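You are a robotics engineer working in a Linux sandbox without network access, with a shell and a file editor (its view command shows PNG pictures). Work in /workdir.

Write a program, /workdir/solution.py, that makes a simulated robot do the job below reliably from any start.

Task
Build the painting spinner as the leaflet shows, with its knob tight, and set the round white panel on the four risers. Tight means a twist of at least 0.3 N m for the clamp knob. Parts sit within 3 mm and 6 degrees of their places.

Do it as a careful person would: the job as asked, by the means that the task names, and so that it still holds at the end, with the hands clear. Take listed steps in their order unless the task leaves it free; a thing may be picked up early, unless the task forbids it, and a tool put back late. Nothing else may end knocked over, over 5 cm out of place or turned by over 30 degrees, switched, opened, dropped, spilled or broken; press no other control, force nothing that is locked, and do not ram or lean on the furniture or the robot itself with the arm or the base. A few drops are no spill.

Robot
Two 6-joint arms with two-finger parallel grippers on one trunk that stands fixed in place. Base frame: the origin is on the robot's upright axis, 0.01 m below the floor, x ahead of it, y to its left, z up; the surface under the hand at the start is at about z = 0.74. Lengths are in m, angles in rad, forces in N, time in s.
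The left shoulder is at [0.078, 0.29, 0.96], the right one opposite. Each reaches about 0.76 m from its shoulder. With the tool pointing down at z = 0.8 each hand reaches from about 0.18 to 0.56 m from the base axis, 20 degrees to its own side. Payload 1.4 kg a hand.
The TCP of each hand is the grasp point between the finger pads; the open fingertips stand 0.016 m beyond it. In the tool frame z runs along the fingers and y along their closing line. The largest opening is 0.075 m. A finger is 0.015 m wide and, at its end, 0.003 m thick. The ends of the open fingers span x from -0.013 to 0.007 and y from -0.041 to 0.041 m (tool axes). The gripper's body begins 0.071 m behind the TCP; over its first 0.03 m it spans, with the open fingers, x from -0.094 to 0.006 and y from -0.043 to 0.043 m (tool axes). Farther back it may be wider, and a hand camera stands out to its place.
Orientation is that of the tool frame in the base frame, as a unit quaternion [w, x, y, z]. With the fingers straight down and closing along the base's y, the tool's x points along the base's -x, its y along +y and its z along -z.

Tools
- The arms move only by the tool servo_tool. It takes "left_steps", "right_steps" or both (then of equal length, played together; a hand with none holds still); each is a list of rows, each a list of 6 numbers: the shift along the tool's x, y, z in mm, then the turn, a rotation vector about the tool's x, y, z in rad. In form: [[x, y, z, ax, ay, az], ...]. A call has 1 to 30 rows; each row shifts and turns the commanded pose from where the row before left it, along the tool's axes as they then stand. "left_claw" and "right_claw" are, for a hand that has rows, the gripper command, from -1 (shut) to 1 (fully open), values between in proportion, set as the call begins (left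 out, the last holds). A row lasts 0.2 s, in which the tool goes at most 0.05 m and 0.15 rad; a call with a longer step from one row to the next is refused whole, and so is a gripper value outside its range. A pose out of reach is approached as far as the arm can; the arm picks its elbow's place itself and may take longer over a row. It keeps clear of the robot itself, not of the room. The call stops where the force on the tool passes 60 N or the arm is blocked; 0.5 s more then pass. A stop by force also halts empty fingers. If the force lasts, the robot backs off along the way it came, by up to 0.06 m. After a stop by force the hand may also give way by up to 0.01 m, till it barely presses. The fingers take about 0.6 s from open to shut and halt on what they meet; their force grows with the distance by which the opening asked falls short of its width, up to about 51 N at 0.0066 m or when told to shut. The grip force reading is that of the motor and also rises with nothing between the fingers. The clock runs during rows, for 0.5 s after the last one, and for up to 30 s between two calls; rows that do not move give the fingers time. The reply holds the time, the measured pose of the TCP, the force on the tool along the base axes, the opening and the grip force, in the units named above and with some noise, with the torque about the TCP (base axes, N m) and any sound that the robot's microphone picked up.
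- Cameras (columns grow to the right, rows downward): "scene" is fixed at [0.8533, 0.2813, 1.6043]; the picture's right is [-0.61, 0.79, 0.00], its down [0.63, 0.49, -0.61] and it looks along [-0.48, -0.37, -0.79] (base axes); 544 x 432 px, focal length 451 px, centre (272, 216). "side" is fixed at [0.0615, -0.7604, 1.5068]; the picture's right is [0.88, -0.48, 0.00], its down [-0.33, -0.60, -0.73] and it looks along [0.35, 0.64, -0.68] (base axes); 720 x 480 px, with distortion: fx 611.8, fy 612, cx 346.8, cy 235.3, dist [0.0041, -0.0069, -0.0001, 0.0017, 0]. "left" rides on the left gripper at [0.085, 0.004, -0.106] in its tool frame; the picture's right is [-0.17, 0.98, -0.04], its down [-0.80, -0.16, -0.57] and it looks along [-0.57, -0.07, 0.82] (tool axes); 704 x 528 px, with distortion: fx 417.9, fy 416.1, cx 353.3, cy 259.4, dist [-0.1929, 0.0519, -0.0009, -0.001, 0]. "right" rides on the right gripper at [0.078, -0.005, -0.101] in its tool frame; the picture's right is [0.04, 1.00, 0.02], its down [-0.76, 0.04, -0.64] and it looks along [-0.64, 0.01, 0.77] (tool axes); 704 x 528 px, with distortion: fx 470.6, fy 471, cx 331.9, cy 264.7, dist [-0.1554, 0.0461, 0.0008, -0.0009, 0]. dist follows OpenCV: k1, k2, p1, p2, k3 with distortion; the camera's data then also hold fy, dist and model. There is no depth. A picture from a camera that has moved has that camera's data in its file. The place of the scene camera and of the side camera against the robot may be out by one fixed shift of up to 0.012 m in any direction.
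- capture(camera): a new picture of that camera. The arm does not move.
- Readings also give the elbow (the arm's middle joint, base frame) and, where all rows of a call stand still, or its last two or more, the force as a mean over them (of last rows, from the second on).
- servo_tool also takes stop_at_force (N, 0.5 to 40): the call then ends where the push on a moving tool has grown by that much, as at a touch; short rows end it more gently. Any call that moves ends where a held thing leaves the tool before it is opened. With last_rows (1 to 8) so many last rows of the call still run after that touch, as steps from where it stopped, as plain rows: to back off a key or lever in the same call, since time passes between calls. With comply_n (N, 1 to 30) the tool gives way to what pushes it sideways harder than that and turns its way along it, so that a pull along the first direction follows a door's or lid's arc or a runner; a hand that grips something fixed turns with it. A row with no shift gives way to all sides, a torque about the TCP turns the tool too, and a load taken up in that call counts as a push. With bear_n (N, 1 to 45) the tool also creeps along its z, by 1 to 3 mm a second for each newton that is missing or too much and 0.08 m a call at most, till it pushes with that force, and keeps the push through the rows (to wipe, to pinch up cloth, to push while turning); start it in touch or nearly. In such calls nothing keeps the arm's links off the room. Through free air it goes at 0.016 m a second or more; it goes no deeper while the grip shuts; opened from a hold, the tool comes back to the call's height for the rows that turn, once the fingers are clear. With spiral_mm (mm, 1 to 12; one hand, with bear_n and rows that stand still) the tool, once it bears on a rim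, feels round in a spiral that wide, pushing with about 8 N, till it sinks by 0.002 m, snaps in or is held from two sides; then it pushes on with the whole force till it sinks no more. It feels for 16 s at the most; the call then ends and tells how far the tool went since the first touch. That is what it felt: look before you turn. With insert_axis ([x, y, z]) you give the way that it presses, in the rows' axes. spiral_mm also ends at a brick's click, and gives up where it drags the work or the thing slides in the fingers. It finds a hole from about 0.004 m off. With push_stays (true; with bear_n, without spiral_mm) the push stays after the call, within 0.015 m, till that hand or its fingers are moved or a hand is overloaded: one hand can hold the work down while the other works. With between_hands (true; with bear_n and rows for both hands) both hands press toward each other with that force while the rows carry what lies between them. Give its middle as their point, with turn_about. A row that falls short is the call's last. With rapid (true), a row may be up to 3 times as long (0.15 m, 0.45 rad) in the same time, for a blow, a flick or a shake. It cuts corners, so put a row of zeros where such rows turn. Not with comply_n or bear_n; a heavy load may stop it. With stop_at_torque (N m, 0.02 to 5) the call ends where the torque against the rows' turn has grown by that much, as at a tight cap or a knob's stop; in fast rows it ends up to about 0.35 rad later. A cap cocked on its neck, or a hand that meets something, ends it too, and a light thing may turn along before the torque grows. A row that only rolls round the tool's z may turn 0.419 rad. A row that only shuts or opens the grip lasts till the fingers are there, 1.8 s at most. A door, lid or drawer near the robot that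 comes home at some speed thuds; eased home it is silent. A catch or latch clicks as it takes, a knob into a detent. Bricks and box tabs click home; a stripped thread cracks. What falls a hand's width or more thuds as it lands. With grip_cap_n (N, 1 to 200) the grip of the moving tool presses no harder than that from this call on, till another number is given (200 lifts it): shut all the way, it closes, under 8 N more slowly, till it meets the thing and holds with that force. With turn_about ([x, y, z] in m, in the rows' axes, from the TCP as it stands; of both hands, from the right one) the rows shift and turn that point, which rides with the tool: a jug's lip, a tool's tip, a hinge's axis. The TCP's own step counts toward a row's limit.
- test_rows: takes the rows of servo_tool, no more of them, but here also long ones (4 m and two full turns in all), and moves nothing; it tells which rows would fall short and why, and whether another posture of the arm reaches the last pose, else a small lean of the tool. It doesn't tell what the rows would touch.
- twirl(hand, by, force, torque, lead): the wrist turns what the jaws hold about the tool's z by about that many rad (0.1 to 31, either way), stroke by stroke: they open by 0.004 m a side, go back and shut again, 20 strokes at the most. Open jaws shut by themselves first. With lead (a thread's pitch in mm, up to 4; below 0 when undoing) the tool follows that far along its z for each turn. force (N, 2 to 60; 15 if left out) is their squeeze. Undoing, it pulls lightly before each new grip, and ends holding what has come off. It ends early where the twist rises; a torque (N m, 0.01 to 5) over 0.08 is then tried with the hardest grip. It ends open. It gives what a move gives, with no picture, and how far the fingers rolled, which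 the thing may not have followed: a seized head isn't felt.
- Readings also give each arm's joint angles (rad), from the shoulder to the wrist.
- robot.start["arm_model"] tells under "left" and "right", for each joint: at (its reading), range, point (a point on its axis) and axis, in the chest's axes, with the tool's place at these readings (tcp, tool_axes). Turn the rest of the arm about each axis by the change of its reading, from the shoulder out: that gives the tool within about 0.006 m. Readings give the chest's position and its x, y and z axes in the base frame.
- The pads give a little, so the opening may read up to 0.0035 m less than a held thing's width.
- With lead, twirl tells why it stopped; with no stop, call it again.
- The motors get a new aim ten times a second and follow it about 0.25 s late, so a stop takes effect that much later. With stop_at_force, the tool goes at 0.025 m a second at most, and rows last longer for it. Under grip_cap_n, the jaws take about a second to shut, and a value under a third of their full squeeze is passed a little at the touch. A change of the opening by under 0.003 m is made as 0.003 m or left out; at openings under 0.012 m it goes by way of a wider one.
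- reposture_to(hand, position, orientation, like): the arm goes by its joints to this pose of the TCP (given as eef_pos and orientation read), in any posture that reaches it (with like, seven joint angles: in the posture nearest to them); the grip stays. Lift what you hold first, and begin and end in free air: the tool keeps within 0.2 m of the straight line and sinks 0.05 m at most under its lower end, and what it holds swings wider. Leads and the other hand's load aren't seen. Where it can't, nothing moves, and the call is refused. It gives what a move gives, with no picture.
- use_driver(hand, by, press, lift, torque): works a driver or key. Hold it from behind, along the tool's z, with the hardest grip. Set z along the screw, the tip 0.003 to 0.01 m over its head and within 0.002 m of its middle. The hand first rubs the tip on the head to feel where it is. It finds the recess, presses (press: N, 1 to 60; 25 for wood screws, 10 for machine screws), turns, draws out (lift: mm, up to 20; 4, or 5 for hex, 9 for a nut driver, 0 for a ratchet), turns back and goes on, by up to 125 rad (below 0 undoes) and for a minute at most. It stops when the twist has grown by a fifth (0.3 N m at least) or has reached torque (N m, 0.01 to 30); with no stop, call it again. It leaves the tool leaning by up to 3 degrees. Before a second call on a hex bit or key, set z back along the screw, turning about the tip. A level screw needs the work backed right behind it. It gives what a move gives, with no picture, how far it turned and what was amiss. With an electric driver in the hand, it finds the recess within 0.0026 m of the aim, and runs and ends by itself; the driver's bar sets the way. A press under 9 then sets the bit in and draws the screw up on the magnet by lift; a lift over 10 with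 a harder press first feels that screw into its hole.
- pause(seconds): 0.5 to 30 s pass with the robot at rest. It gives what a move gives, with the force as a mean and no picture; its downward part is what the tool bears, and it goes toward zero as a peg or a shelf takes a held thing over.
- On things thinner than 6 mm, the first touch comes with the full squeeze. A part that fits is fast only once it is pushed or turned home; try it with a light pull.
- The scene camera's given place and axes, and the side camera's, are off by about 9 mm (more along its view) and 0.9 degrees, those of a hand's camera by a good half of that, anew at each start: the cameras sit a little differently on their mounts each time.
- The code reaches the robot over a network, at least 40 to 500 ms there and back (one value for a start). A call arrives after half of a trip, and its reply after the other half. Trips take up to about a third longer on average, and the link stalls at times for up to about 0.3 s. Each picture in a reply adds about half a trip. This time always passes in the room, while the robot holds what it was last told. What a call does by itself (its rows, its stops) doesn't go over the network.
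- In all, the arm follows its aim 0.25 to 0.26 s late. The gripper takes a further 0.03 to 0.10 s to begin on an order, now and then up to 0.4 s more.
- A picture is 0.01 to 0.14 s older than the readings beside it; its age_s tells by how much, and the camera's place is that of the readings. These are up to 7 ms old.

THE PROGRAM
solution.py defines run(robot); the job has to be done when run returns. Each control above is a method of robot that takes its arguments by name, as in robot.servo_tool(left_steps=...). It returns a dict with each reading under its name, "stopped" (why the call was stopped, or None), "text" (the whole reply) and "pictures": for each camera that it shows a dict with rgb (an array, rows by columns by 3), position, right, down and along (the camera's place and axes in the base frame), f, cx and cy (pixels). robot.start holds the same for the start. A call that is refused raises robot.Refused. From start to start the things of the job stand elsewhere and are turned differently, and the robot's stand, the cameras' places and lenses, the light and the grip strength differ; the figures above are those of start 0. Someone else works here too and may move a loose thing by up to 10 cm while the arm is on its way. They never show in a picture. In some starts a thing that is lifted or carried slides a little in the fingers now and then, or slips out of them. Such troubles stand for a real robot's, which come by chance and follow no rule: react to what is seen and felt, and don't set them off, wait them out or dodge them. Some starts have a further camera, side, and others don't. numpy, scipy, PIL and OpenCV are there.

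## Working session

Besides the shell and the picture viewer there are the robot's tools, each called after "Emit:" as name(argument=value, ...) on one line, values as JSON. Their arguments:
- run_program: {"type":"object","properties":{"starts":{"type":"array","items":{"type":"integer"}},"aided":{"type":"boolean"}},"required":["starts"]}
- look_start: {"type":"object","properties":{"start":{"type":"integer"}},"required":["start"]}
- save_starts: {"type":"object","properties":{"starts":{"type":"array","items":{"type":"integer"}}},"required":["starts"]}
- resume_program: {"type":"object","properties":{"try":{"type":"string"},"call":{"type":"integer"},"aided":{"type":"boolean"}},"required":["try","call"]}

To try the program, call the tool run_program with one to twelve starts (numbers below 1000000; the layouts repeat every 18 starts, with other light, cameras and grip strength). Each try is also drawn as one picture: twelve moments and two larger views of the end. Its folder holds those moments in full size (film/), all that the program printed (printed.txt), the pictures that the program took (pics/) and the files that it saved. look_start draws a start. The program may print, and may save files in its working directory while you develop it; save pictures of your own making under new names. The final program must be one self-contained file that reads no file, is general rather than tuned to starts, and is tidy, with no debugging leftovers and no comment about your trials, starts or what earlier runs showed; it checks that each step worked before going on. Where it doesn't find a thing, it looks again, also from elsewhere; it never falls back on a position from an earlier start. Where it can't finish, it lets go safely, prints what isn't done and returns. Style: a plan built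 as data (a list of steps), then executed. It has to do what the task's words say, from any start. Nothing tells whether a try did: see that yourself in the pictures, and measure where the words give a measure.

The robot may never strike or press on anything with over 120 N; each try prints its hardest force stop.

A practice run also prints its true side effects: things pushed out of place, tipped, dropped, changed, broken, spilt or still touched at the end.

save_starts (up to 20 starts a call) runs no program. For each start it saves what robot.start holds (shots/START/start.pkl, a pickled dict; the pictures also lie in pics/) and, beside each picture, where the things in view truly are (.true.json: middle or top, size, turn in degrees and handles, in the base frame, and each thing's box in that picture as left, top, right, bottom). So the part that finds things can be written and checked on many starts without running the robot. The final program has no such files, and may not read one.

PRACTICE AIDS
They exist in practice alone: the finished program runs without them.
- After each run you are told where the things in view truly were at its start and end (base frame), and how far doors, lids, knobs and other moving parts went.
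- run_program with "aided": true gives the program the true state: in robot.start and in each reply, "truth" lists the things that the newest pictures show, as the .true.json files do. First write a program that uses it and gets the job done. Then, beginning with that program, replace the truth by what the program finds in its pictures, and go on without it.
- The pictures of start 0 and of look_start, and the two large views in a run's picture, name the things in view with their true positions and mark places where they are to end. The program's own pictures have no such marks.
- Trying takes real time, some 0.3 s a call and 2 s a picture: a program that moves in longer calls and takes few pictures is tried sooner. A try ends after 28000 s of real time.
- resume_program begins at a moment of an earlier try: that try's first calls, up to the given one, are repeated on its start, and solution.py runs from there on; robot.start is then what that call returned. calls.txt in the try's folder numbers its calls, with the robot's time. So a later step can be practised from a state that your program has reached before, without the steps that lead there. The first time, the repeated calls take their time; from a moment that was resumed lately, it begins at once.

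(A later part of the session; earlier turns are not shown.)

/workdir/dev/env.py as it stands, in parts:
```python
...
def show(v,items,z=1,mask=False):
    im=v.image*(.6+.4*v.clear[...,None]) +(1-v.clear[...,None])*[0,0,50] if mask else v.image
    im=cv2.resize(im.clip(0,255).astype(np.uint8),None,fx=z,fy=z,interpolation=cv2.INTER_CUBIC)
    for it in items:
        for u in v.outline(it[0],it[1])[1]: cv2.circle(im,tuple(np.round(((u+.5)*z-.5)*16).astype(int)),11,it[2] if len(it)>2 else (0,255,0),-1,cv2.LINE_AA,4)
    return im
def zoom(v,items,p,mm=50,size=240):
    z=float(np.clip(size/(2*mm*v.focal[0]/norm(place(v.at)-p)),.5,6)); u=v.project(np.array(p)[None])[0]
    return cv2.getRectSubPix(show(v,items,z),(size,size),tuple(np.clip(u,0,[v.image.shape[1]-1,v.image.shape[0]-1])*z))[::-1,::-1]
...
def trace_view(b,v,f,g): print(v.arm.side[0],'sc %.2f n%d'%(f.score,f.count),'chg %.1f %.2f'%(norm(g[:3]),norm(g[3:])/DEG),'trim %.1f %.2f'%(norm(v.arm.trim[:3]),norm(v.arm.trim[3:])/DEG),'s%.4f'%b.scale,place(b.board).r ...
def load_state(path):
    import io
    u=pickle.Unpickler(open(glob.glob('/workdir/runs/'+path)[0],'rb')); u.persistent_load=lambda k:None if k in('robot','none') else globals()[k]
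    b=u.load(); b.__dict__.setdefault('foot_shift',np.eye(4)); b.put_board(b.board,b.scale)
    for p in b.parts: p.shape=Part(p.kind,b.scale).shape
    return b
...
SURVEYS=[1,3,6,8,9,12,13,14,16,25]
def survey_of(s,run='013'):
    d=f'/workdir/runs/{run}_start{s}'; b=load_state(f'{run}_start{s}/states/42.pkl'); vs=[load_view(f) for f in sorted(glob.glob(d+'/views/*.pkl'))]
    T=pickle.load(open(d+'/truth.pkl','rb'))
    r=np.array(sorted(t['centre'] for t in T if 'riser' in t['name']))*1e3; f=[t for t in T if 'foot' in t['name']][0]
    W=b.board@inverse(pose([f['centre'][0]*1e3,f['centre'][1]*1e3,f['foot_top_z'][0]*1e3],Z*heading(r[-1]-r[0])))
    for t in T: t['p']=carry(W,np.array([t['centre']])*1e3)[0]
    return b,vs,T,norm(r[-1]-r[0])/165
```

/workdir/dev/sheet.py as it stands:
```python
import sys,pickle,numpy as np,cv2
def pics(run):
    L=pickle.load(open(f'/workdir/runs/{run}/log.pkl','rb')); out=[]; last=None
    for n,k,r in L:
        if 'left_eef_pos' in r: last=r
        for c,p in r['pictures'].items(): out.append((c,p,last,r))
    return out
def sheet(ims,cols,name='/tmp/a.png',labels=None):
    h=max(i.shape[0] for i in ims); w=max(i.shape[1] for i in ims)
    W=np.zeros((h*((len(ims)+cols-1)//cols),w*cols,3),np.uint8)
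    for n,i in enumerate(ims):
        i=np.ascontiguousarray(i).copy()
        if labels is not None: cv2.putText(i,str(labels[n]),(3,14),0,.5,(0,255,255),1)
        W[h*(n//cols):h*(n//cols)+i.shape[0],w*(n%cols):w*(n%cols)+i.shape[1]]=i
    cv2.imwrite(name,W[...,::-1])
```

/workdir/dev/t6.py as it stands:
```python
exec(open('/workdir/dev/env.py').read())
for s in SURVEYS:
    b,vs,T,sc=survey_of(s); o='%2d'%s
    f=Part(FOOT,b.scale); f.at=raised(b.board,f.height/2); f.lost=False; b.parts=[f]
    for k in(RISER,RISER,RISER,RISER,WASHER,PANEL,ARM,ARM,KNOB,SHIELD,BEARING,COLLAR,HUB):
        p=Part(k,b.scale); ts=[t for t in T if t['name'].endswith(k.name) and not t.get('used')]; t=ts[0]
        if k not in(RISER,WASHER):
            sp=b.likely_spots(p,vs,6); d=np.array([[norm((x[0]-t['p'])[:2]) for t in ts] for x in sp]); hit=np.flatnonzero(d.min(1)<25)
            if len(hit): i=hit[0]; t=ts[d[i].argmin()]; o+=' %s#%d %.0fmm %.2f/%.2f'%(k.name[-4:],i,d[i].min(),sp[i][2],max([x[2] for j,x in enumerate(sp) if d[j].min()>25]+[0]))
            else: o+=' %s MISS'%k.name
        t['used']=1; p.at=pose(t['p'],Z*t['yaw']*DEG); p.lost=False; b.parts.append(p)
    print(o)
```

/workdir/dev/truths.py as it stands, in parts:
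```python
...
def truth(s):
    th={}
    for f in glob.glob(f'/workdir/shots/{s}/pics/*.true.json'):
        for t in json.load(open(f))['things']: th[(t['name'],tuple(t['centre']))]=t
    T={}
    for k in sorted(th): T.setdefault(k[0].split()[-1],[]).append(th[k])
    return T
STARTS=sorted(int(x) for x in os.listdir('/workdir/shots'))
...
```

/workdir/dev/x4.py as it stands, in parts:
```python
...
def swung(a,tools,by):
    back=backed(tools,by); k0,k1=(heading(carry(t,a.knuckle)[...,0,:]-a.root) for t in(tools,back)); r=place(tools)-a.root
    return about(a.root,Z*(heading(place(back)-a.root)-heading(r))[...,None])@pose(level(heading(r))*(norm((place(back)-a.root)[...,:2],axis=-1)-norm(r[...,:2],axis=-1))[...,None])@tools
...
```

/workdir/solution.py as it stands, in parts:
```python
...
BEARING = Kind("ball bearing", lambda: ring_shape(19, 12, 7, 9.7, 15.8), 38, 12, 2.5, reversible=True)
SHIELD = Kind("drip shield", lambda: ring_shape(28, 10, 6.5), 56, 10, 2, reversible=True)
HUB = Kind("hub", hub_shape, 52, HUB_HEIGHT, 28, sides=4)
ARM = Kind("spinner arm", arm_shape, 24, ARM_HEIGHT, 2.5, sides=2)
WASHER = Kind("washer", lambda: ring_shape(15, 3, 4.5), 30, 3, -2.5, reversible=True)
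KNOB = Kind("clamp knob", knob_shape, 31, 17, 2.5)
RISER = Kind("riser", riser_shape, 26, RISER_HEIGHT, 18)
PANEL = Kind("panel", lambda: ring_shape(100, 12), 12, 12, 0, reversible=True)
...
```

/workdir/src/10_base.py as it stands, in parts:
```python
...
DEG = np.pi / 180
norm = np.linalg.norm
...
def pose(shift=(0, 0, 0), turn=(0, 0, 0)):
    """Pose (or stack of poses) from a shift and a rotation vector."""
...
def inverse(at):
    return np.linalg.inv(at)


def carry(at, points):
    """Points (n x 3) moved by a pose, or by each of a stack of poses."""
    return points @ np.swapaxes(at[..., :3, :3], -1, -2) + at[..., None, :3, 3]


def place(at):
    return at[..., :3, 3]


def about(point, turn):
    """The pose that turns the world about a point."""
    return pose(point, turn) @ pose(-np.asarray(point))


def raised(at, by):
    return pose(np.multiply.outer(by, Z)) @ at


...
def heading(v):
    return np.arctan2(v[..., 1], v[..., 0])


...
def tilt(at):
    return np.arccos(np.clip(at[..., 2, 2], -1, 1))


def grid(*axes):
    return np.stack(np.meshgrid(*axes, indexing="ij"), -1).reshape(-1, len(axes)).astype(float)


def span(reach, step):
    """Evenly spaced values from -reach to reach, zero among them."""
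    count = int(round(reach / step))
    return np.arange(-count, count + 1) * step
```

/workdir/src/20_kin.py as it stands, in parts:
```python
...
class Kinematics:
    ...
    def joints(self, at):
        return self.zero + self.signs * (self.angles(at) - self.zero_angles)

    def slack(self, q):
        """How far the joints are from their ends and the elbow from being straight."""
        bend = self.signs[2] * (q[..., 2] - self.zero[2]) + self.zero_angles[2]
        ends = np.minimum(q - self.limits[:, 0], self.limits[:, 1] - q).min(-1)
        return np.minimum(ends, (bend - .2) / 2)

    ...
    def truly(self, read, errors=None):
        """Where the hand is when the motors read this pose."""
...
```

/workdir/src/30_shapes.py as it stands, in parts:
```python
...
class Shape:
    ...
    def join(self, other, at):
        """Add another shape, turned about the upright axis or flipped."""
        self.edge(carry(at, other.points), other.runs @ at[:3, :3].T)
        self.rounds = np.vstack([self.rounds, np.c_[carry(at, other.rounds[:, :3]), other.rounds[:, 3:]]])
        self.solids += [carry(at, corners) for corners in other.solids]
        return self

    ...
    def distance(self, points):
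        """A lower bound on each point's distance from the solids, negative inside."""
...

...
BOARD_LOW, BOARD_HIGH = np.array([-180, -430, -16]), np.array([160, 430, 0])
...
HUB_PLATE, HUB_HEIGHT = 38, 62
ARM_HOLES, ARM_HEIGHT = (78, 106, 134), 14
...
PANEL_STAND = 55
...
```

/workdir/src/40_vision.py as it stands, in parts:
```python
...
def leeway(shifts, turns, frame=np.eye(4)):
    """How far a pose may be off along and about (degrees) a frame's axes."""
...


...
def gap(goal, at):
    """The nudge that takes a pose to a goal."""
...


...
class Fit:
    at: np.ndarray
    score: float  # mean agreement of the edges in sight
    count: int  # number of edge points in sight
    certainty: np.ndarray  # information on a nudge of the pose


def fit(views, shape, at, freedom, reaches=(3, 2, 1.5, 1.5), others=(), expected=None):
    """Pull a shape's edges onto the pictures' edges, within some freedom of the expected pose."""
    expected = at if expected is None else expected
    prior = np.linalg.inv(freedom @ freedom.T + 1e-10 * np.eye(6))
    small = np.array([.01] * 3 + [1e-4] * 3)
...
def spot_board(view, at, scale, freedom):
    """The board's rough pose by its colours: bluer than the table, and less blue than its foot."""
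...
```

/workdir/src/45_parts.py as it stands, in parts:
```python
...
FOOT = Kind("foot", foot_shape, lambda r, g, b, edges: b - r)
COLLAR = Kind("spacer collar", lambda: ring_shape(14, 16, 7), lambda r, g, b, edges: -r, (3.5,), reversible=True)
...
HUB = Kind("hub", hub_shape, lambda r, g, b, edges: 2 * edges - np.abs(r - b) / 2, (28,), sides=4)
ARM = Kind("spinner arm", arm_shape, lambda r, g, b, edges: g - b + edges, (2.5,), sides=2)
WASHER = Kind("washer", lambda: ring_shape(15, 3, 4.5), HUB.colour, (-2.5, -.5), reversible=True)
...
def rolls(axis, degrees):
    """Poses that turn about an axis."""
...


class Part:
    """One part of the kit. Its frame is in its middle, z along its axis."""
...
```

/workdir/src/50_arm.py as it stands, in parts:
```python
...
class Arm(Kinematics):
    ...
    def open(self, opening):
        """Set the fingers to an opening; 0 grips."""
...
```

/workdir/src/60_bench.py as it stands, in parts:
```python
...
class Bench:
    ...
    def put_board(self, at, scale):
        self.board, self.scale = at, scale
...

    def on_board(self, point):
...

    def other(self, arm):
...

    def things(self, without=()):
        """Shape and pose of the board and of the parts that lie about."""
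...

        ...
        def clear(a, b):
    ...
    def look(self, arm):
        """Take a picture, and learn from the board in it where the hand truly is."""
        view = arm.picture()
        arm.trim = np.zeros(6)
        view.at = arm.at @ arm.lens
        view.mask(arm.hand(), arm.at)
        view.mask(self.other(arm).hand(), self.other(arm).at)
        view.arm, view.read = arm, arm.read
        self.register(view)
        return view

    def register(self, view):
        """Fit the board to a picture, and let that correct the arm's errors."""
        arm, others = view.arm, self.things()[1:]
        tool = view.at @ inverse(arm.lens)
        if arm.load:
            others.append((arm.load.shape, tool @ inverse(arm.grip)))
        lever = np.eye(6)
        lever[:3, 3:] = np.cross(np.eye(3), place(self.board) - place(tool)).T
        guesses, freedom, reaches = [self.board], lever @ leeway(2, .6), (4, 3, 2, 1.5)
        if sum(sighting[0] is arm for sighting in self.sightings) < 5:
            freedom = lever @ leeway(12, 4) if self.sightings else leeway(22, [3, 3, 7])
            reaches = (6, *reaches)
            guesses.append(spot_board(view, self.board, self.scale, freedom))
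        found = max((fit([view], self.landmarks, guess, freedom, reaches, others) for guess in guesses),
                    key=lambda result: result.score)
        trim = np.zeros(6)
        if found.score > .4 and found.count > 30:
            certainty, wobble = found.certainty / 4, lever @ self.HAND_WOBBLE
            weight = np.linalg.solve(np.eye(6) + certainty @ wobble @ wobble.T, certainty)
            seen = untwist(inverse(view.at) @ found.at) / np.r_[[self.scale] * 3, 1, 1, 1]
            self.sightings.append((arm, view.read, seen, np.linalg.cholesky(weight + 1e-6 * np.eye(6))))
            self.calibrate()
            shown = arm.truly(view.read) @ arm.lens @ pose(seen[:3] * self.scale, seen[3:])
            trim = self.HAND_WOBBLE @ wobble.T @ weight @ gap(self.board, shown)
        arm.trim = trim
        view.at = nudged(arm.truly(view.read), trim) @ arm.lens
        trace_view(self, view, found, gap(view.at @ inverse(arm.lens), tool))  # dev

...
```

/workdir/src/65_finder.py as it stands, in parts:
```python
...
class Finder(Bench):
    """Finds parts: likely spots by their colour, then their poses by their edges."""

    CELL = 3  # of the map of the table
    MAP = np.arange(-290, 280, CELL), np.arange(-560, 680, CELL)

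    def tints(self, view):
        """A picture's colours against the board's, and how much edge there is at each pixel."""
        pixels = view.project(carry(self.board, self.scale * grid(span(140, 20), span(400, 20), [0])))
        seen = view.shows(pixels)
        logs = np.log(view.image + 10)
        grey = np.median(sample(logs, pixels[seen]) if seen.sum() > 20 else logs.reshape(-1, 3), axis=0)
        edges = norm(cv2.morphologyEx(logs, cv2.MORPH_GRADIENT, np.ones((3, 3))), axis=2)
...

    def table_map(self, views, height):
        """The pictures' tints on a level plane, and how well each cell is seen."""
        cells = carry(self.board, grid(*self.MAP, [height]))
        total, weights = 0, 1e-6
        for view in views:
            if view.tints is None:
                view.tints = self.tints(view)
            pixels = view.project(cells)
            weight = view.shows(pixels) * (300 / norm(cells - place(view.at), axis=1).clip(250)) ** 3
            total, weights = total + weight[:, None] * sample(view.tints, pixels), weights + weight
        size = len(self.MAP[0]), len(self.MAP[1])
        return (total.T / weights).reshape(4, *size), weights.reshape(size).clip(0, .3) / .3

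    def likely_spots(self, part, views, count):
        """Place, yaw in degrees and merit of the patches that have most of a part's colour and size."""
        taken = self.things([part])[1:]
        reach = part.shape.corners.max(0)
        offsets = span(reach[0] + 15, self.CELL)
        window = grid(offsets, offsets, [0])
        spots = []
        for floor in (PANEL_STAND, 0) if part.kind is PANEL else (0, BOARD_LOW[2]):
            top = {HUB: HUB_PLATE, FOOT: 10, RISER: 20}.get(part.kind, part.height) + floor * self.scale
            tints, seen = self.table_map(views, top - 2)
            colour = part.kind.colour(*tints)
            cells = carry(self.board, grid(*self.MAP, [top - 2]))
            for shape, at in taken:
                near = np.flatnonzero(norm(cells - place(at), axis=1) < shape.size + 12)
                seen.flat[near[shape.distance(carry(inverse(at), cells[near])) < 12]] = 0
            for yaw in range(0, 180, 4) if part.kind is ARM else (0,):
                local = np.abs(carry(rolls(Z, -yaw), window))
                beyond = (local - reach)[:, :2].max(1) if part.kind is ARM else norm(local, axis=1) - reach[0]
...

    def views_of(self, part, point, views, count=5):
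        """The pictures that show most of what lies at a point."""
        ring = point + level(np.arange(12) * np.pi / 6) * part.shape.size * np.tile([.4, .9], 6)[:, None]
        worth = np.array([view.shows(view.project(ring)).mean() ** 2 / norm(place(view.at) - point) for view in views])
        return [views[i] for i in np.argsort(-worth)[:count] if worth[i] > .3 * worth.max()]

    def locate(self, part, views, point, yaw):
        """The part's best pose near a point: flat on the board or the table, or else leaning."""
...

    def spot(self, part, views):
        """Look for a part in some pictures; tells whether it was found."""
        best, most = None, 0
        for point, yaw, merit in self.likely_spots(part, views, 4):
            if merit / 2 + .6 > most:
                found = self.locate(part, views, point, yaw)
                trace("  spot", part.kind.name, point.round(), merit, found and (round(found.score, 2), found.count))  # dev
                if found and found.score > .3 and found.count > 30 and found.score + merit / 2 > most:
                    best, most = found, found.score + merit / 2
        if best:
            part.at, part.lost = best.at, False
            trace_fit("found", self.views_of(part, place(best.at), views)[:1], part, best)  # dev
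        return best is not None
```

View /tmp/a.png

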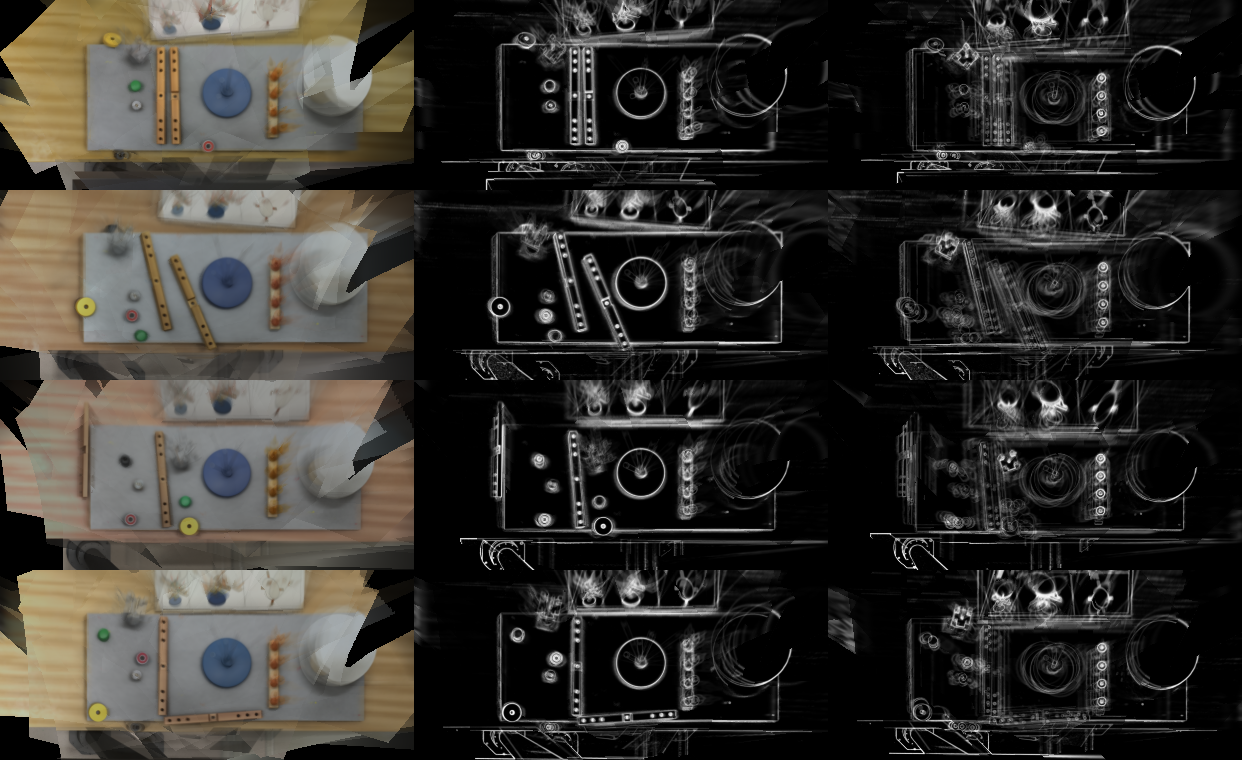

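```bash
cd /workdir && python - <<'E'
s=open('src/65_finder.py').read()
a=s.index("    def likely_spots"); b=s.index("    def views_of")
s=s[:a]+'''    def contrast(self, part, colour, seen, yaw):
        """How far a patch of the part's size stands out from all its sides, at each cell."""
        reach = part.shape.corners.max(0) + 2 if part.kind is ARM else norm(part.shape.corners[:, :2], axis=1).max()
        offsets = span(np.max(reach) + 15, self.CELL)
        local = carry(rolls(Z, -yaw), grid(offsets, offsets, [0]))
        beyond = (np.abs(local) - reach)[:, :2].max(1) if part.kind is ARM else norm(local, axis=1) - reach
        side = np.round(heading(local / reach) / (90 * DEG)) % 4
        kernels = [beyond < 0] + [(beyond > 3) & (beyond < 13) & (side == i) for i in range(4)]
        both = np.dstack([colour * seen, seen]).astype(np.float32)
        sums = np.array([cv2.filter2D(both, -1, (k / k.sum()).reshape(len(offsets), -1)) for k in kernels])
        means = sums[..., 0] / (sums[..., 1] + .01)
        return (means[0] - .7 * means[1:].max(0) - .3 * means[1:].mean(0)) * sums[0, ..., 1] ** 2

    def likely_spots(self, part, views, count):
        """Place, yaw in degrees and merit of the patches that have most of a part's colour and size."""
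        spots = []
        for floor in self.floors(part):
            top = floor - 2 + {HUB: HUB_PLATE, FOOT: 10, RISER: 24}.get(part.kind, part.height)
            cells = carry(self.board, grid(*self.MAP, [top - self.board[2, 3]]))
            tints, seen = self.table_map(views, cells)
            for shape, at in self.things([part])[1:] + [(self.room_shape, self.board)]:
                near = np.flatnonzero(norm(cells - place(at), axis=1) < shape.size + 6)
                seen.flat[near[shape.distance(carry(inverse(at), cells[near] + 6 * Z)) < 6]] = 0
            for yaw in range(0, 180, 3) if part.kind is ARM else (0,):
                merit = self.contrast(part, part.kind.colour(*tints), seen, yaw)
                peaks = np.flatnonzero((merit == cv2.dilate(merit, np.ones((15, 15)))) & (merit > .02))
                spots += [(cells[i], yaw + heading(self.board[:3, 0]) / DEG, merit.flat[i]) for i in peaks]
        chosen = []
        for spot in sorted(spots, key=lambda spot: -spot[2]):
            if len(chosen) < count and all(norm((spot[0] - other[0])[:2]) > 25 for other in chosen):
                chosen.append(spot)
        return chosen

    def floors(self, part):
        """The heights at which a part may lie."""
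        return self.board[2, 3] + self.scale * np.array([PANEL_STAND, 0] if part.kind is PANEL else [0, BOARD_LOW[2]])

'''+s[b:]
s=s.replace('''    def table_map(self, views, height):
        """The pictures' tints on a level plane, and how well each cell is seen."""
        cells = carry(self.board, grid(*self.MAP, [height]))
''','''    def table_map(self, views, cells):
        """The pictures' tints at the cells of the map, and how well each is seen."""
''')
s=s.replace("np.arange(-290, 280, CELL)","np.arange(-215, 270, CELL)")
s=s.replace('''        for floor in (PANEL_STAND, 0) if part.kind is PANEL else (0, BOARD_LOW[2]):
            height = self.on_board((0, 0, floor))[2]
''','''        for height in self.floors(part):
''')
open('src/65_finder.py','w').write(s)
E
time python dev/t6.py
```

```text
 1 anel#0 2mm 0.37/0.15  arm#0 1mm 0.32/0.29  arm#0 6mm 0.30/0.29 knob#0 6mm 0.32/0.06 ield#0 4mm 0.29/0.17 ring#0 1mm 0.84/0.39 llar#0 3mm 0.80/0.48 hub#0 1mm 0.39/0.31
 3 anel#0 2mm 0.42/0.19  arm#0 4mm 0.36/0.33  arm#5 5mm 0.23/0.33 knob#0 4mm 0.41/0.09 ield#0 10mm 0.29/0.11 ring#0 2mm 0.87/0.40 llar#0 9mm 0.50/0.33 hub#0 6mm 0.35/0.33
 6 anel#0 3mm 0.46/0.20  arm#0 6mm 0.39/0.33  arm#3 18mm 0.27/0.32 knob#0 1mm 0.51/0.05 ield#0 5mm 0.26/0.11 ring#0 11mm 0.42/0.39 llar#0 7mm 0.73/0.47 hub#0 6mm 0.37/0.24
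 8 anel#0 2mm 0.36/0.21  arm#0 1mm 0.31/0.31 spinner arm MISS knob#0 3mm 0.43/0.06 ield#0 2mm 0.86/0.33 ring#0 4mm 0.95/0.36 llar#1 1mm 0.67/0.76 hub#0 10mm 0.60/0.36
 9 anel#0 3mm 0.40/0.22  arm#0 2mm 0.46/0.30  arm#0 2mm 0.42/0.30 knob#0 3mm 0.33/0.08 ield#0 2mm 0.61/0.07 ring#0 1mm 0.89/0.35 llar#0 2mm 0.45/0.38 hub#0 2mm 0.44/0.31
12 anel#0 4mm 0.49/0.17 spinner arm MISS spinner arm MISS knob#0 3mm 0.29/0.05 ield#0 5mm 0.69/0.09 ring#0 3mm 0.71/0.40 llar#0 7mm 0.72/0.42 hub#2 4mm 0.41/0.45
13 anel#0 4mm 0.45/0.20  arm#1 1mm 0.29/0.31  arm#2 2mm 0.22/0.31 knob#0 2mm 0.50/0.05 ield#0 2mm 0.64/0.19 ring#0 4mm 0.84/0.42 llar#0 2mm 0.76/0.61 hub#0 5mm 0.34/0.28
14 anel#0 6mm 0.46/0.15  arm#0 2mm 0.43/0.39  arm#1 3mm 0.39/0.39 knob#0 2mm 0.48/0.12 ield#0 1mm 0.42/0.27 ring#0 1mm 0.99/0.30 llar#0 1mm 0.77/0.54 hub#0 3mm 0.40/0.37
16 anel#0 5mm 0.29/0.14  arm#2 0mm 0.31/0.48 spinner arm MISS knob#0 3mm 0.30/0.06 ield#0 2mm 0.63/0.12 ring#0 1mm 0.71/0.45 llar#0 4mm 0.84/0.60 hub#2 2mm 0.34/0.41
25 anel#0 3mm 0.33/0.16  arm#3 8mm 0.27/0.35  arm#5 9mm 0.21/0.35 knob#0 5mm 0.40/0.05 ield#0 2mm 0.58/0.15 ring#0 2mm 0.85/0.34 llar#0 4mm 0.60/0.54 hub#0 1mm 0.46/0.37
real	2m5.898s
user	2m43.463s
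sys	0m0.609s
```

```bash
cd /workdir && cat > dev/t7.py <<'E'
exec(open('/workdir/dev/env.py').read())
def contrast(self,part,colour,seen,yaw):
    offsets=span(part.shape.size+12,self.CELL)
    local=np.abs(carry(rolls(Z,-yaw),grid(offsets,offsets,[0])))/part.scale
    hole=norm(local[:,None]-np.outer((0,*ARM_HOLES),X),axis=2).min(1)
    ks=[hole<6,(hole>10)&(local[:,1]<5)]
    k=ks[0]/ks[0].sum()-ks[1]/ks[1].sum()
    return cv2.filter2D((colour*seen).astype(np.float32),-1,k.reshape(len(offsets),-1))
Finder.contrast=contrast; ARM.colour=lambda r,g,b,e:e
for s in SURVEYS:
    b,vs,T,sc=survey_of(s); o='%2d'%s
    f=Part(FOOT,b.scale); f.at=raised(b.board,f.height/2); f.lost=False; b.parts=[f]
    for k in(RISER,RISER,RISER,RISER,WASHER,PANEL,KNOB,SHIELD,BEARING,ARM,ARM):
        p=Part(k,b.scale); ts=[t for t in T if t['name'].endswith(k.name) and not t.get('used')]; t=ts[0]
        if k is ARM:
            sp=b.likely_spots(p,vs,12); d=np.array([[norm((x[0]-t['p'])[:2]) for t in ts] for x in sp]); hit=np.flatnonzero(d.min(1)<25)
            if len(hit): i=hit[0]; t=ts[d[i].argmin()]; o+=' %s#%d %.0fmm %.2f/%.2f'%(k.name[-4:],i,d[i].min(),sp[i][2],max([x[2] for j,x in enumerate(sp) if d[j].min()>25]+[0]))
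            else: o+=' %s MISS %s %s'%(k.name,t['p'],[(x[0].round(),round(x[1]),round(float(x[2]),2)) for x in sp[:5]])
        t['used']=1; p.at=pose(t['p'],Z*t['yaw']*DEG); p.lost=False; b.parts.append(p)
    print(o)
E
time OMP_NUM_THREADS=1 python dev/t7.py
```

```text
 1  arm#0 1mm 0.77/0.35  arm#0 0mm 0.70/0.34
 3  arm#0 3mm 0.70/0.59  arm#0 2mm 0.59/0.52
 6  arm#0 2mm 0.67/0.53  arm#0 1mm 0.66/0.53
 8  arm#0 1mm 0.70/0.42  arm#0 3mm 0.57/0.42
 9  arm#0 1mm 0.68/0.40  arm#0 1mm 0.67/0.40
12  arm#0 1mm 0.66/0.39  arm#0 1mm 0.65/0.35
13  arm#0 1mm 0.80/0.46  arm#0 1mm 0.69/0.37
14  arm#0 2mm 0.74/0.57  arm#0 2mm 0.66/0.57
16  arm#0 3mm 0.68/0.35 spinner arm MISS [604.65 191.09 735.15] [(array([ 321., -434.,  735.]), 44, 0.32), (array([ 588., -304.,  735.]), 44, 0.32), (array([ 594., -118.,  750.]), 137, 0.3), (array([ 617., -273.,  735.]), 59, 0.3), (array([613.,   4., 735.]), 125, 0.28)]
25  arm#0 2mm 0.72/0.62  arm#0 1mm 0.68/0.36
real	0m36.159s
user	0m34.407s
sys	0m0.530s
```

```bash
cd /workdir && python - <<'E'
s=open('src/65_finder.py').read()
s=s.replace('''    def likely_spots(self, part, views, count):
        """Place, yaw in degrees and merit of the patches that have most of a part's colour and size."""''','''    def holes(self, part, colour, seen, yaw):
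        """How well an arm's row of holes shows, at each cell."""
        offsets = span(part.shape.size, self.CELL)
        local = np.abs(carry(rolls(Z, -yaw), grid(offsets, offsets, [0]))) / self.scale
        apart = norm(local[:, None] - np.outer((0, *ARM_HOLES), X), axis=2).min(1)
        holes, wood = apart < 6, (apart > 10) & (local[:, 1] < 5)
        kernel = (holes / holes.sum() - wood / wood.sum()).reshape(len(offsets), -1)
        return cv2.filter2D(np.float32(colour * seen), -1, kernel)

    def likely_spots(self, part, views, sign, count):
        """Place, yaw in degrees and merit of the spots that show most of a sign of the part."""''')
s=s.replace("merit = self.contrast(part, part.kind.colour(*tints), seen, yaw)","merit = sign(part, part.kind.colour(*tints), seen, yaw)")
a=s.index("    def spot(")
s=s[:a]+'''    def spot(self, part, views):
        """Look for a part in some pictures; tells whether it was found."""
        for sign in (self.holes, self.contrast) if part.kind is ARM else (self.contrast,):
            best, most = None, 0
            for point, yaw, merit in self.likely_spots(part, views, sign, 5):
                if merit / 2 + .6 > most:
                    found = self.locate(part, views, point, yaw)
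                    trace("  spot", part.kind.name, point.round(), float(merit), found and (round(found.score, 2), found.count))  # dev
                    if found and found.score > .3 and found.count > 30 and found.score + merit / 2 > most:
                        best, most = found, found.score + merit / 2
            if best:
                part.at, part.lost = best.at, False
                trace_fit("found", self.views_of(part, place(best.at), views)[:1], part, best)  # dev
                return True
        return False
'''
open('src/65_finder.py','w').write(s)
s=open('src/45_parts.py').read()
s=s.replace("lambda r, g, b, edges: g - b + edges","lambda r, g, b, edges: edges")
open('src/45_parts.py','w').write(s)
E
cat > dev/t6.py <<'E'
exec(open('/workdir/dev/env.py').read())
L=[]; ims=[]; lab=[]
def trace(*a): L.append('%s'%(a[-1] and a[-1][0]))
def trace_fit(tag,vs,p,f): L.append(vs[0])
for s in [int(x) for x in sys.argv[2:]] or SURVEYS:
    b,vs,T,sc=survey_of(s); o='%2d'%s; t0=time.time()
    f=Part(FOOT,b.scale); f.at=raised(b.board,f.height/2); f.lost=False; b.parts=[f]
    for k in(RISER,RISER,RISER,RISER,WASHER,PANEL,KNOB,SHIELD,BEARING,ARM,ARM,HUB,COLLAR):
        p=Part(k,b.scale); ts=[t for t in T if t['name'].endswith(k.name) and not t.get('used')]; t=ts[0]; b.parts.append(p); L.clear()
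        if k in(RISER,WASHER): p.at=pose(t['p']); p.lost=False
        elif b.spot(p,vs):
            t=min(ts,key=lambda t:norm(t['p']-place(p.at))); e=norm(t['p']-place(p.at)); ti=tilt(p.at)/DEG; v=L.pop()
            if k.reversible: ti=min(ti,180-ti)
            o+=' %s[%s]%.0f'%(k.name[-4:],','.join(x[2:] for x in L),e)
            if abs(ti-t['tilt'])>2 or 3<ti<177 or e>4: o+=' T%.0f/%d'%(ti,t['tilt']); ims.append(zoom(v,[(p.shape,p.at)],place(p.at),max(40,p.shape.size),200)); lab.append(s)
        else: o+=' %s MISS %s'%(k.name,L)
        t['used']=1
    print(o,'%.0fs'%(time.time()-t0),flush=True)
sheet(ims,7,sys.argv[1],lab)
E
export OMP_NUM_THREADS=1; python dev/t6.py /tmp/a.png 1 3 6 8 9 & python dev/t6.py /tmp/b.png 12 13 14 16 25; wait
```

```text
12 anel[65]1 knob[56]1 ield[69]1 T25/25 ring[65]1  arm[68]1  arm[7]2 hub[13,13,4,13,14]2 llar[65]1 48s
 1 anel[72]1 knob[64]1 ield[61]2 T28/28 ring[67]1  arm[68]1  arm[71]2 hub[43,09,1,13,07]1 llar[59]1 52s
13 anel[68]1 knob[46]1 T42/43 ield[68]0 ring[62]1  arm[68]1  arm[72]0 hub[41,07,13,12,09]1 llar[62]1 48s
 3 anel[82]2 knob[35,29,3,16,23]4 T0/0 ield[34,14,38,ne,26]27 T25/23 ring[63]1  arm[54,65]1  arm[54]1 hub MISS ['0.17', '0.13', '0.22', '0.11', '0.14'] llar[34,29,3,24,45]7 T0/0 65s
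14 anel[67]3 knob[52]1 T89/90 ield[7]0 ring[64]1  arm[66]1  arm[69]1 hub[4,08,08,14,14]1 llar[54]2 T89/90 47s
 6 anel[76]1 knob[52]1 ield[77]1 ring[56,26,2]1 T44/45  arm[73]2  arm[71]2 hub[46,1,13,1,12]2 llar[67]2 55s
16 anel[59]1 knob[54]1 ield[69]2 ring[68]2  arm[71]2  arm[03,0,02,04,03,08,ne,27,56,26]2 T90/90 hub[12,06,4,12,17]1 llar[67]2 73s
 8 anel[74]2 knob[59]1 ield[73]2 ring[61]1  arm[68]2  arm[68]2 hub[37,1,24,1,08]1 T76/76 llar[54,43]430 T90/46 53s
25 anel[69]1 knob[59]1 ield[76]1 ring[66]0  arm[7]1  arm[64]1 hub[41,11,11,23,16]1 llar[62]1 51s
 9 anel[55]2 knob[56]1 ield[73]1 ring[61]1  arm[68]1  arm[64]1 hub[38,09,11,15,12]1 llar[67]1 T45/46 52s
```

```bash
cd /workdir && python - <<'E'
exec(open('dev/env.py').read())
top=cv2.imread('/tmp/a.png')[...,::-1]
b,vs,T,sc=survey_of(3)
ims=[cv2.resize(show(v,[(b.landmarks,b.board)]),(466,350),interpolation=cv2.INTER_AREA)[::-1,::-1] for v in vs[12:]]
sheet(ims,3); sheet([top[:,:1398]],1,'/tmp/b.png')
cv2.imwrite('/tmp/a.png',np.vstack([cv2.imread('/tmp/b.png'),cv2.imread('/tmp/a.png')]))
E
grep view runs/013_start3/trace.txt | sed -n '9,18p'
```

```text
23 t46 view l sc 0.66 n466 chg 5.2 4.00 trim 0.0 0.02 s0.9590
25 t50 view l sc 0.66 n438 chg 4.4 0.62 trim 0.1 0.08 s0.9591
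27 t56 view l sc 0.68 n408 chg 1.1 0.42 trim 0.1 0.04 s0.9591
29 t60 view l sc 0.67 n502 chg 0.3 0.32 trim 0.2 0.16 s0.9588
31 t63 view l sc 0.72 n159 chg 1.4 0.32 trim 0.3 0.15 s0.9591
33 t66 view l sc 0.30 n293 chg 0.0 0.00 trim 0.0 0.00 s0.9591
35 t70 view l sc 0.23 n150 chg 0.0 0.00 trim 0.0 0.00 s0.9591
37 t72 view l sc 0.52 n61 chg 0.2 0.08 trim 0.1 0.05 s0.9592
39 t75 view l sc 0.31 n99 chg 0.0 0.00 trim 0.0 0.00 s0.9592
41 t80 view l sc 0.06 n61 chg 0.0 0.00 trim 0.0 0.00 s0.9592
```

View /tmp/a.png

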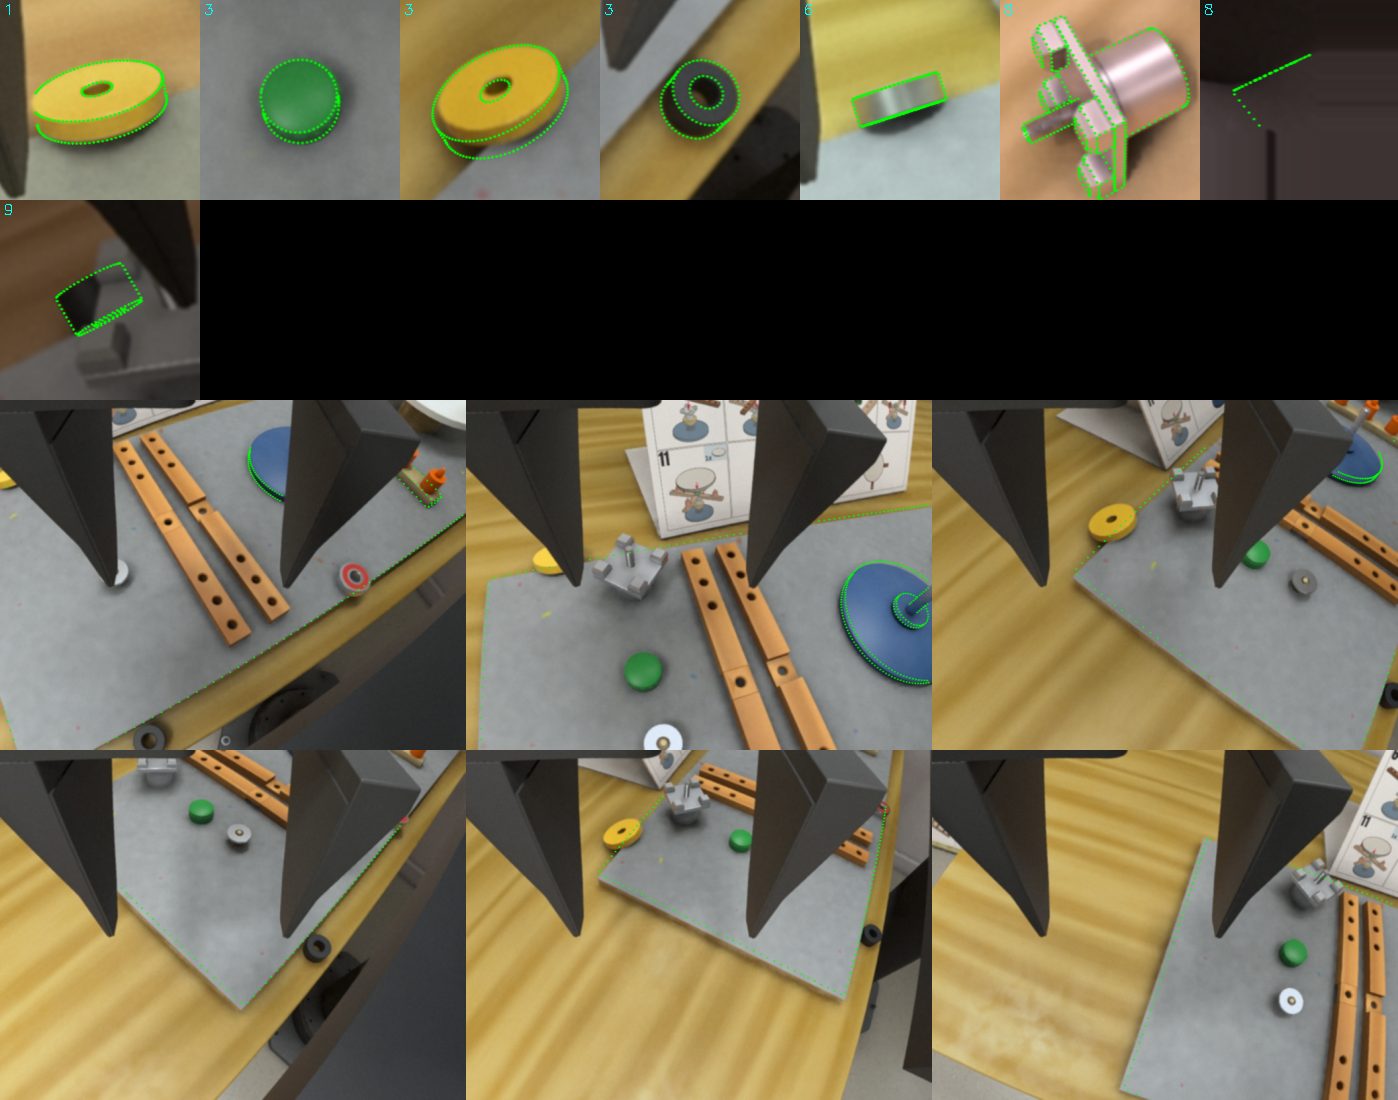

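```bash
cd /workdir && python - <<'E'
s=open('src/60_bench.py').read()
a=s.index("        guesses, freedom, reaches = [self.board]"); b=s.index("        trim = np.zeros(6)\n        if found.score")
s=s[:a]+'''        found = self.fit_board(view, lever, others)
'''+s[b:]
s=s.replace('''    def register(self, view):''','''    def fit_board(self, view, lever, others):
        """The board's pose in a picture, sought the more widely the less the arm is known and the worse it fits."""
        known = sum(sighting[0] is view.arm for sighting in self.sightings) >= 5
        freedom = lever @ leeway(3, .9) if known else lever @ leeway(12, 4) if self.sightings else leeway(22, [3, 3, 7])
        fits = [fit([view], self.landmarks, self.board, freedom, (*wide, 4, 3, 2, 1.5), others) for wide in ((), (14, 10, 7))]
        if not known or max(found.score for found in fits) < .45:
            guess = spot_board(view, self.board, self.scale, freedom)
            fits.append(fit([view], self.landmarks, guess, freedom, (6, 4, 3, 2, 1.5), others, self.board if known else guess))
        return max(fits, key=lambda found: found.score - .02 * norm(np.linalg.solve(freedom, gap(found.at, self.board))))

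    def register(self, view):''')
open('src/60_bench.py','w').write(s)
s=open('src/65_finder.py').read()
s=s.replace('''                    if found and found.score > .3 and found.count > 30 and found.score + merit / 2 > most:
                        best, most = found, found.score + merit / 2''','''                    if found and found.evidence > .27 and found.evidence + merit / 2 > most:
                        best, most = found, found.evidence + merit / 2''').replace("if merit / 2 + .6 > most","if merit / 2 + .45 > most")
open('src/65_finder.py','w').write(s)
s=open('src/40_vision.py').read()
s=s.replace('''    certainty: np.ndarray  # information on a nudge of the pose
''','''    certainty: np.ndarray  # information on a nudge of the pose

    @property
    def evidence(self):
        """The score, less what a few points may reach by chance."""
        return self.score - 1.5 / np.sqrt(self.count + 1)
''')
open('src/40_vision.py','w').write(s)
s=open('dev/env.py').read()
s=s.replace("""    T=pickle.load(open(d+'/truth.pkl','rb'))
""","""    T=pickle.load(open(d+'/truth.pkl','rb'))
    if redo:
        b.sightings=[]; b.doubt=b.BOARD_DOUBT; b.put_board(pose(place(b.board)+[10,5,5]),.96)
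        for a in b.arms: a.errors=a.errors*0
        for v in vs*2:
            v.arm=b.arms[v.d['side']=='left']; v.read=v.d['read']; b.sightings=[x for x in b.sightings if x[1] is not v.read]; v.at=v.arm.truly(v.read)@v.arm.lens; b.register(v)
""").replace("def survey_of(s,run='013'):","def survey_of(s,run='013',redo=False):")
open('dev/env.py','w').write(s)
s=open('dev/t6.py').read()
s=s.replace("b,vs,T,sc=survey_of(s); o='%2d'%s;","S=[]; b,vs,T,sc=survey_of(s,redo=True); o='%2d %.2f %.2f'%(s,min(S[:18]),min(S[18:]));").replace("def trace_fit","def trace_view(b,v,f,g): S.append(f.score)\ndef trace_fit")
open('dev/t6.py','w').write(s)
E
export OMP_NUM_THREADS=1; python dev/t6.py /tmp/a.png 3 8 1 & python dev/t6.py /tmp/b.png 14 16 9; wait
```

```text
14 0.57 0.59 anel[69]2 knob[52]1 T89/90 ield[73]0 ring[67]1  arm[69]1  arm[7]1 hub[4,08,08,15,18]1 llar[54]2 T89/90 47s
 3 0.60 0.60 anel[83]2 knob[68]1 ield[43]1 T22/23 ring[63]1  arm[72]1  arm[73]1 hub[38,13,21,09,14]1 llar[58]1 49s
 8 0.60 0.60 anel[74]2 knob[59]1 ield[73]2 ring[61]1  arm[68]2  arm[68]2 hub[37]1 T75/76 llar[55,43]436 T90/46 23s
16 0.51 0.56 anel[7]1 knob[51]1 ield[67]1 ring[68]2  arm[71]2  arm[03,.0,02,05,03,ne,ne,56]2 T90/90 hub[12,06,4,12,17]1 llar[67]2 61s
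 1 0.53 0.53 anel[7]1 knob[63]1 ield[6]2 T28/28 ring[67]1  arm[68]2  arm[71]2 hub[43,09,1,13]1 llar[6]1 38s
 9 0.58 0.58 anel[65]2 knob[55]1 ield[72]1 ring[61]1  arm[68]1  arm[71]1 hub[38,09,12]1 llar[67]1 T45/46 31s
```

```bash
cd /workdir && cat > dev/t8.py <<'E'
exec(open('/workdir/dev/env.py').read())
exec(open('/workdir/dev/x4.py').read())
b=load_state('013_start13/states/42.pkl'); a=b.arms[0]; a.errors*=0; print(a.limits.T)
for s in sorted(STARTS,key=lambda s:s%18):
    if s>25 or 17<s<25: continue
    T=truth(s); r=np.array([t['centre'] for t in T['riser']])*1e3; k=norm(r[-1]-r[0])/165; B=pose(r.mean(0),Z*heading(r[-1]-r[0]))@pose(np.array([37,144.6,-29.5])*k)
    o='%2d'%s
    for at in(np.array(T['panel'][0]['centre'])*1e3,place(B)+145*k*Z):
        rad=heading(at-a.root); o+=' | R%.0f'%norm((at-a.root)[:2])
        for ti in(0,4,8,14):
            c=np.arange(-90,91,3); G=pose(at,(rad+c[:,None]*DEG)*Z)@about(np.array([16-100*k,0,0]),ti*DEG*Y)@pose(turn=Y*np.pi/2)@pose((16-100*k)*Z,Z*np.pi/2)
            sl=np.min([a.slack(a.joints(t)) for t in(G,raised(G,30),swung(a,G,50))],axis=0); ok=c[(sl>.1)&(c>=0)]
            o+=' t%d:%s'%(ti,'%d..%d'%(ok.min(),ok.max()) if len(ok) else '-')
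    print(o)
E
python dev/t8.py
```

```text
[[-2.58 -1.54  0.03 -1.54  0.03 -2.06]
 [ 3.02  2.06  3.05  1.54  3.11  2.06]]
 0 | R458 t0:- t4:42..48 t8:36..63 t14:27..66 | R428 t0:- t4:36..45 t8:27..60 t14:18..63
 1 | R358 t0:- t4:- t8:36..60 t14:30..66 | R405 t0:- t4:39..42 t8:30..60 t14:21..63
 2 | R484 t0:- t4:42..48 t8:36..63 t14:27..66 | R493 t0:48..48 t4:33..51 t8:24..60 t14:6..63
 3 | R345 t0:- t4:- t8:33..60 t14:27..66 | R423 t0:- t4:39..45 t8:30..60 t14:21..63
 4 | R487 t0:- t4:42..51 t8:36..63 t14:27..66 | R512 t0:48..51 t4:33..51 t8:24..63 t14:12..63
 5 | R523 t0:- t4:42..54 t8:33..63 t14:24..63 | R546 t0:42..54 t4:30..54 t8:21..60 t14:0..60
 6 | R386 t0:- t4:- t8:36..60 t14:30..66 | R424 t0:- t4:39..45 t8:30..60 t14:21..63
25 | R420 t0:- t4:42..42 t8:36..60 t14:30..66 | R408 t0:- t4:36..42 t8:27..57 t14:21..63
 8 | R470 t0:- t4:45..48 t8:36..63 t14:27..66 | R480 t0:- t4:36..51 t8:27..63 t14:15..63
 9 | R500 t0:- t4:42..51 t8:33..63 t14:27..63 | R464 t0:- t4:36..48 t8:27..60 t14:12..63
10 | R436 t0:- t4:42..45 t8:36..63 t14:30..66 | R476 t0:- t4:36..48 t8:27..60 t14:12..63
11 | R458 t0:- t4:45..48 t8:36..63 t14:30..66 | R484 t0:- t4:36..51 t8:27..63 t14:15..63
12 | R497 t0:- t4:42..51 t8:36..63 t14:24..66 | R552 t0:39..54 t4:27..54 t8:15..60 t14:0..60
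13 | R459 t0:- t4:45..48 t8:36..63 t14:30..66 | R503 t0:48..51 t4:33..51 t8:24..63 t14:9..63
14 | R475 t0:- t4:42..48 t8:36..63 t14:27..66 | R485 t0:- t4:36..51 t8:27..63 t14:12..63
15 | R437 t0:- t4:45..45 t8:36..63 t14:30..66 | R467 t0:- t4:39..48 t8:30..60 t14:18..63
16 | R490 t0:- t4:42..51 t8:36..63 t14:27..66 | R452 t0:- t4:39..48 t8:30..60 t14:18..63
17 | R386 t0:- t4:- t8:36..60 t14:27..66 | R380 t0:- t4:36..36 t8:27..57 t14:24..60
```

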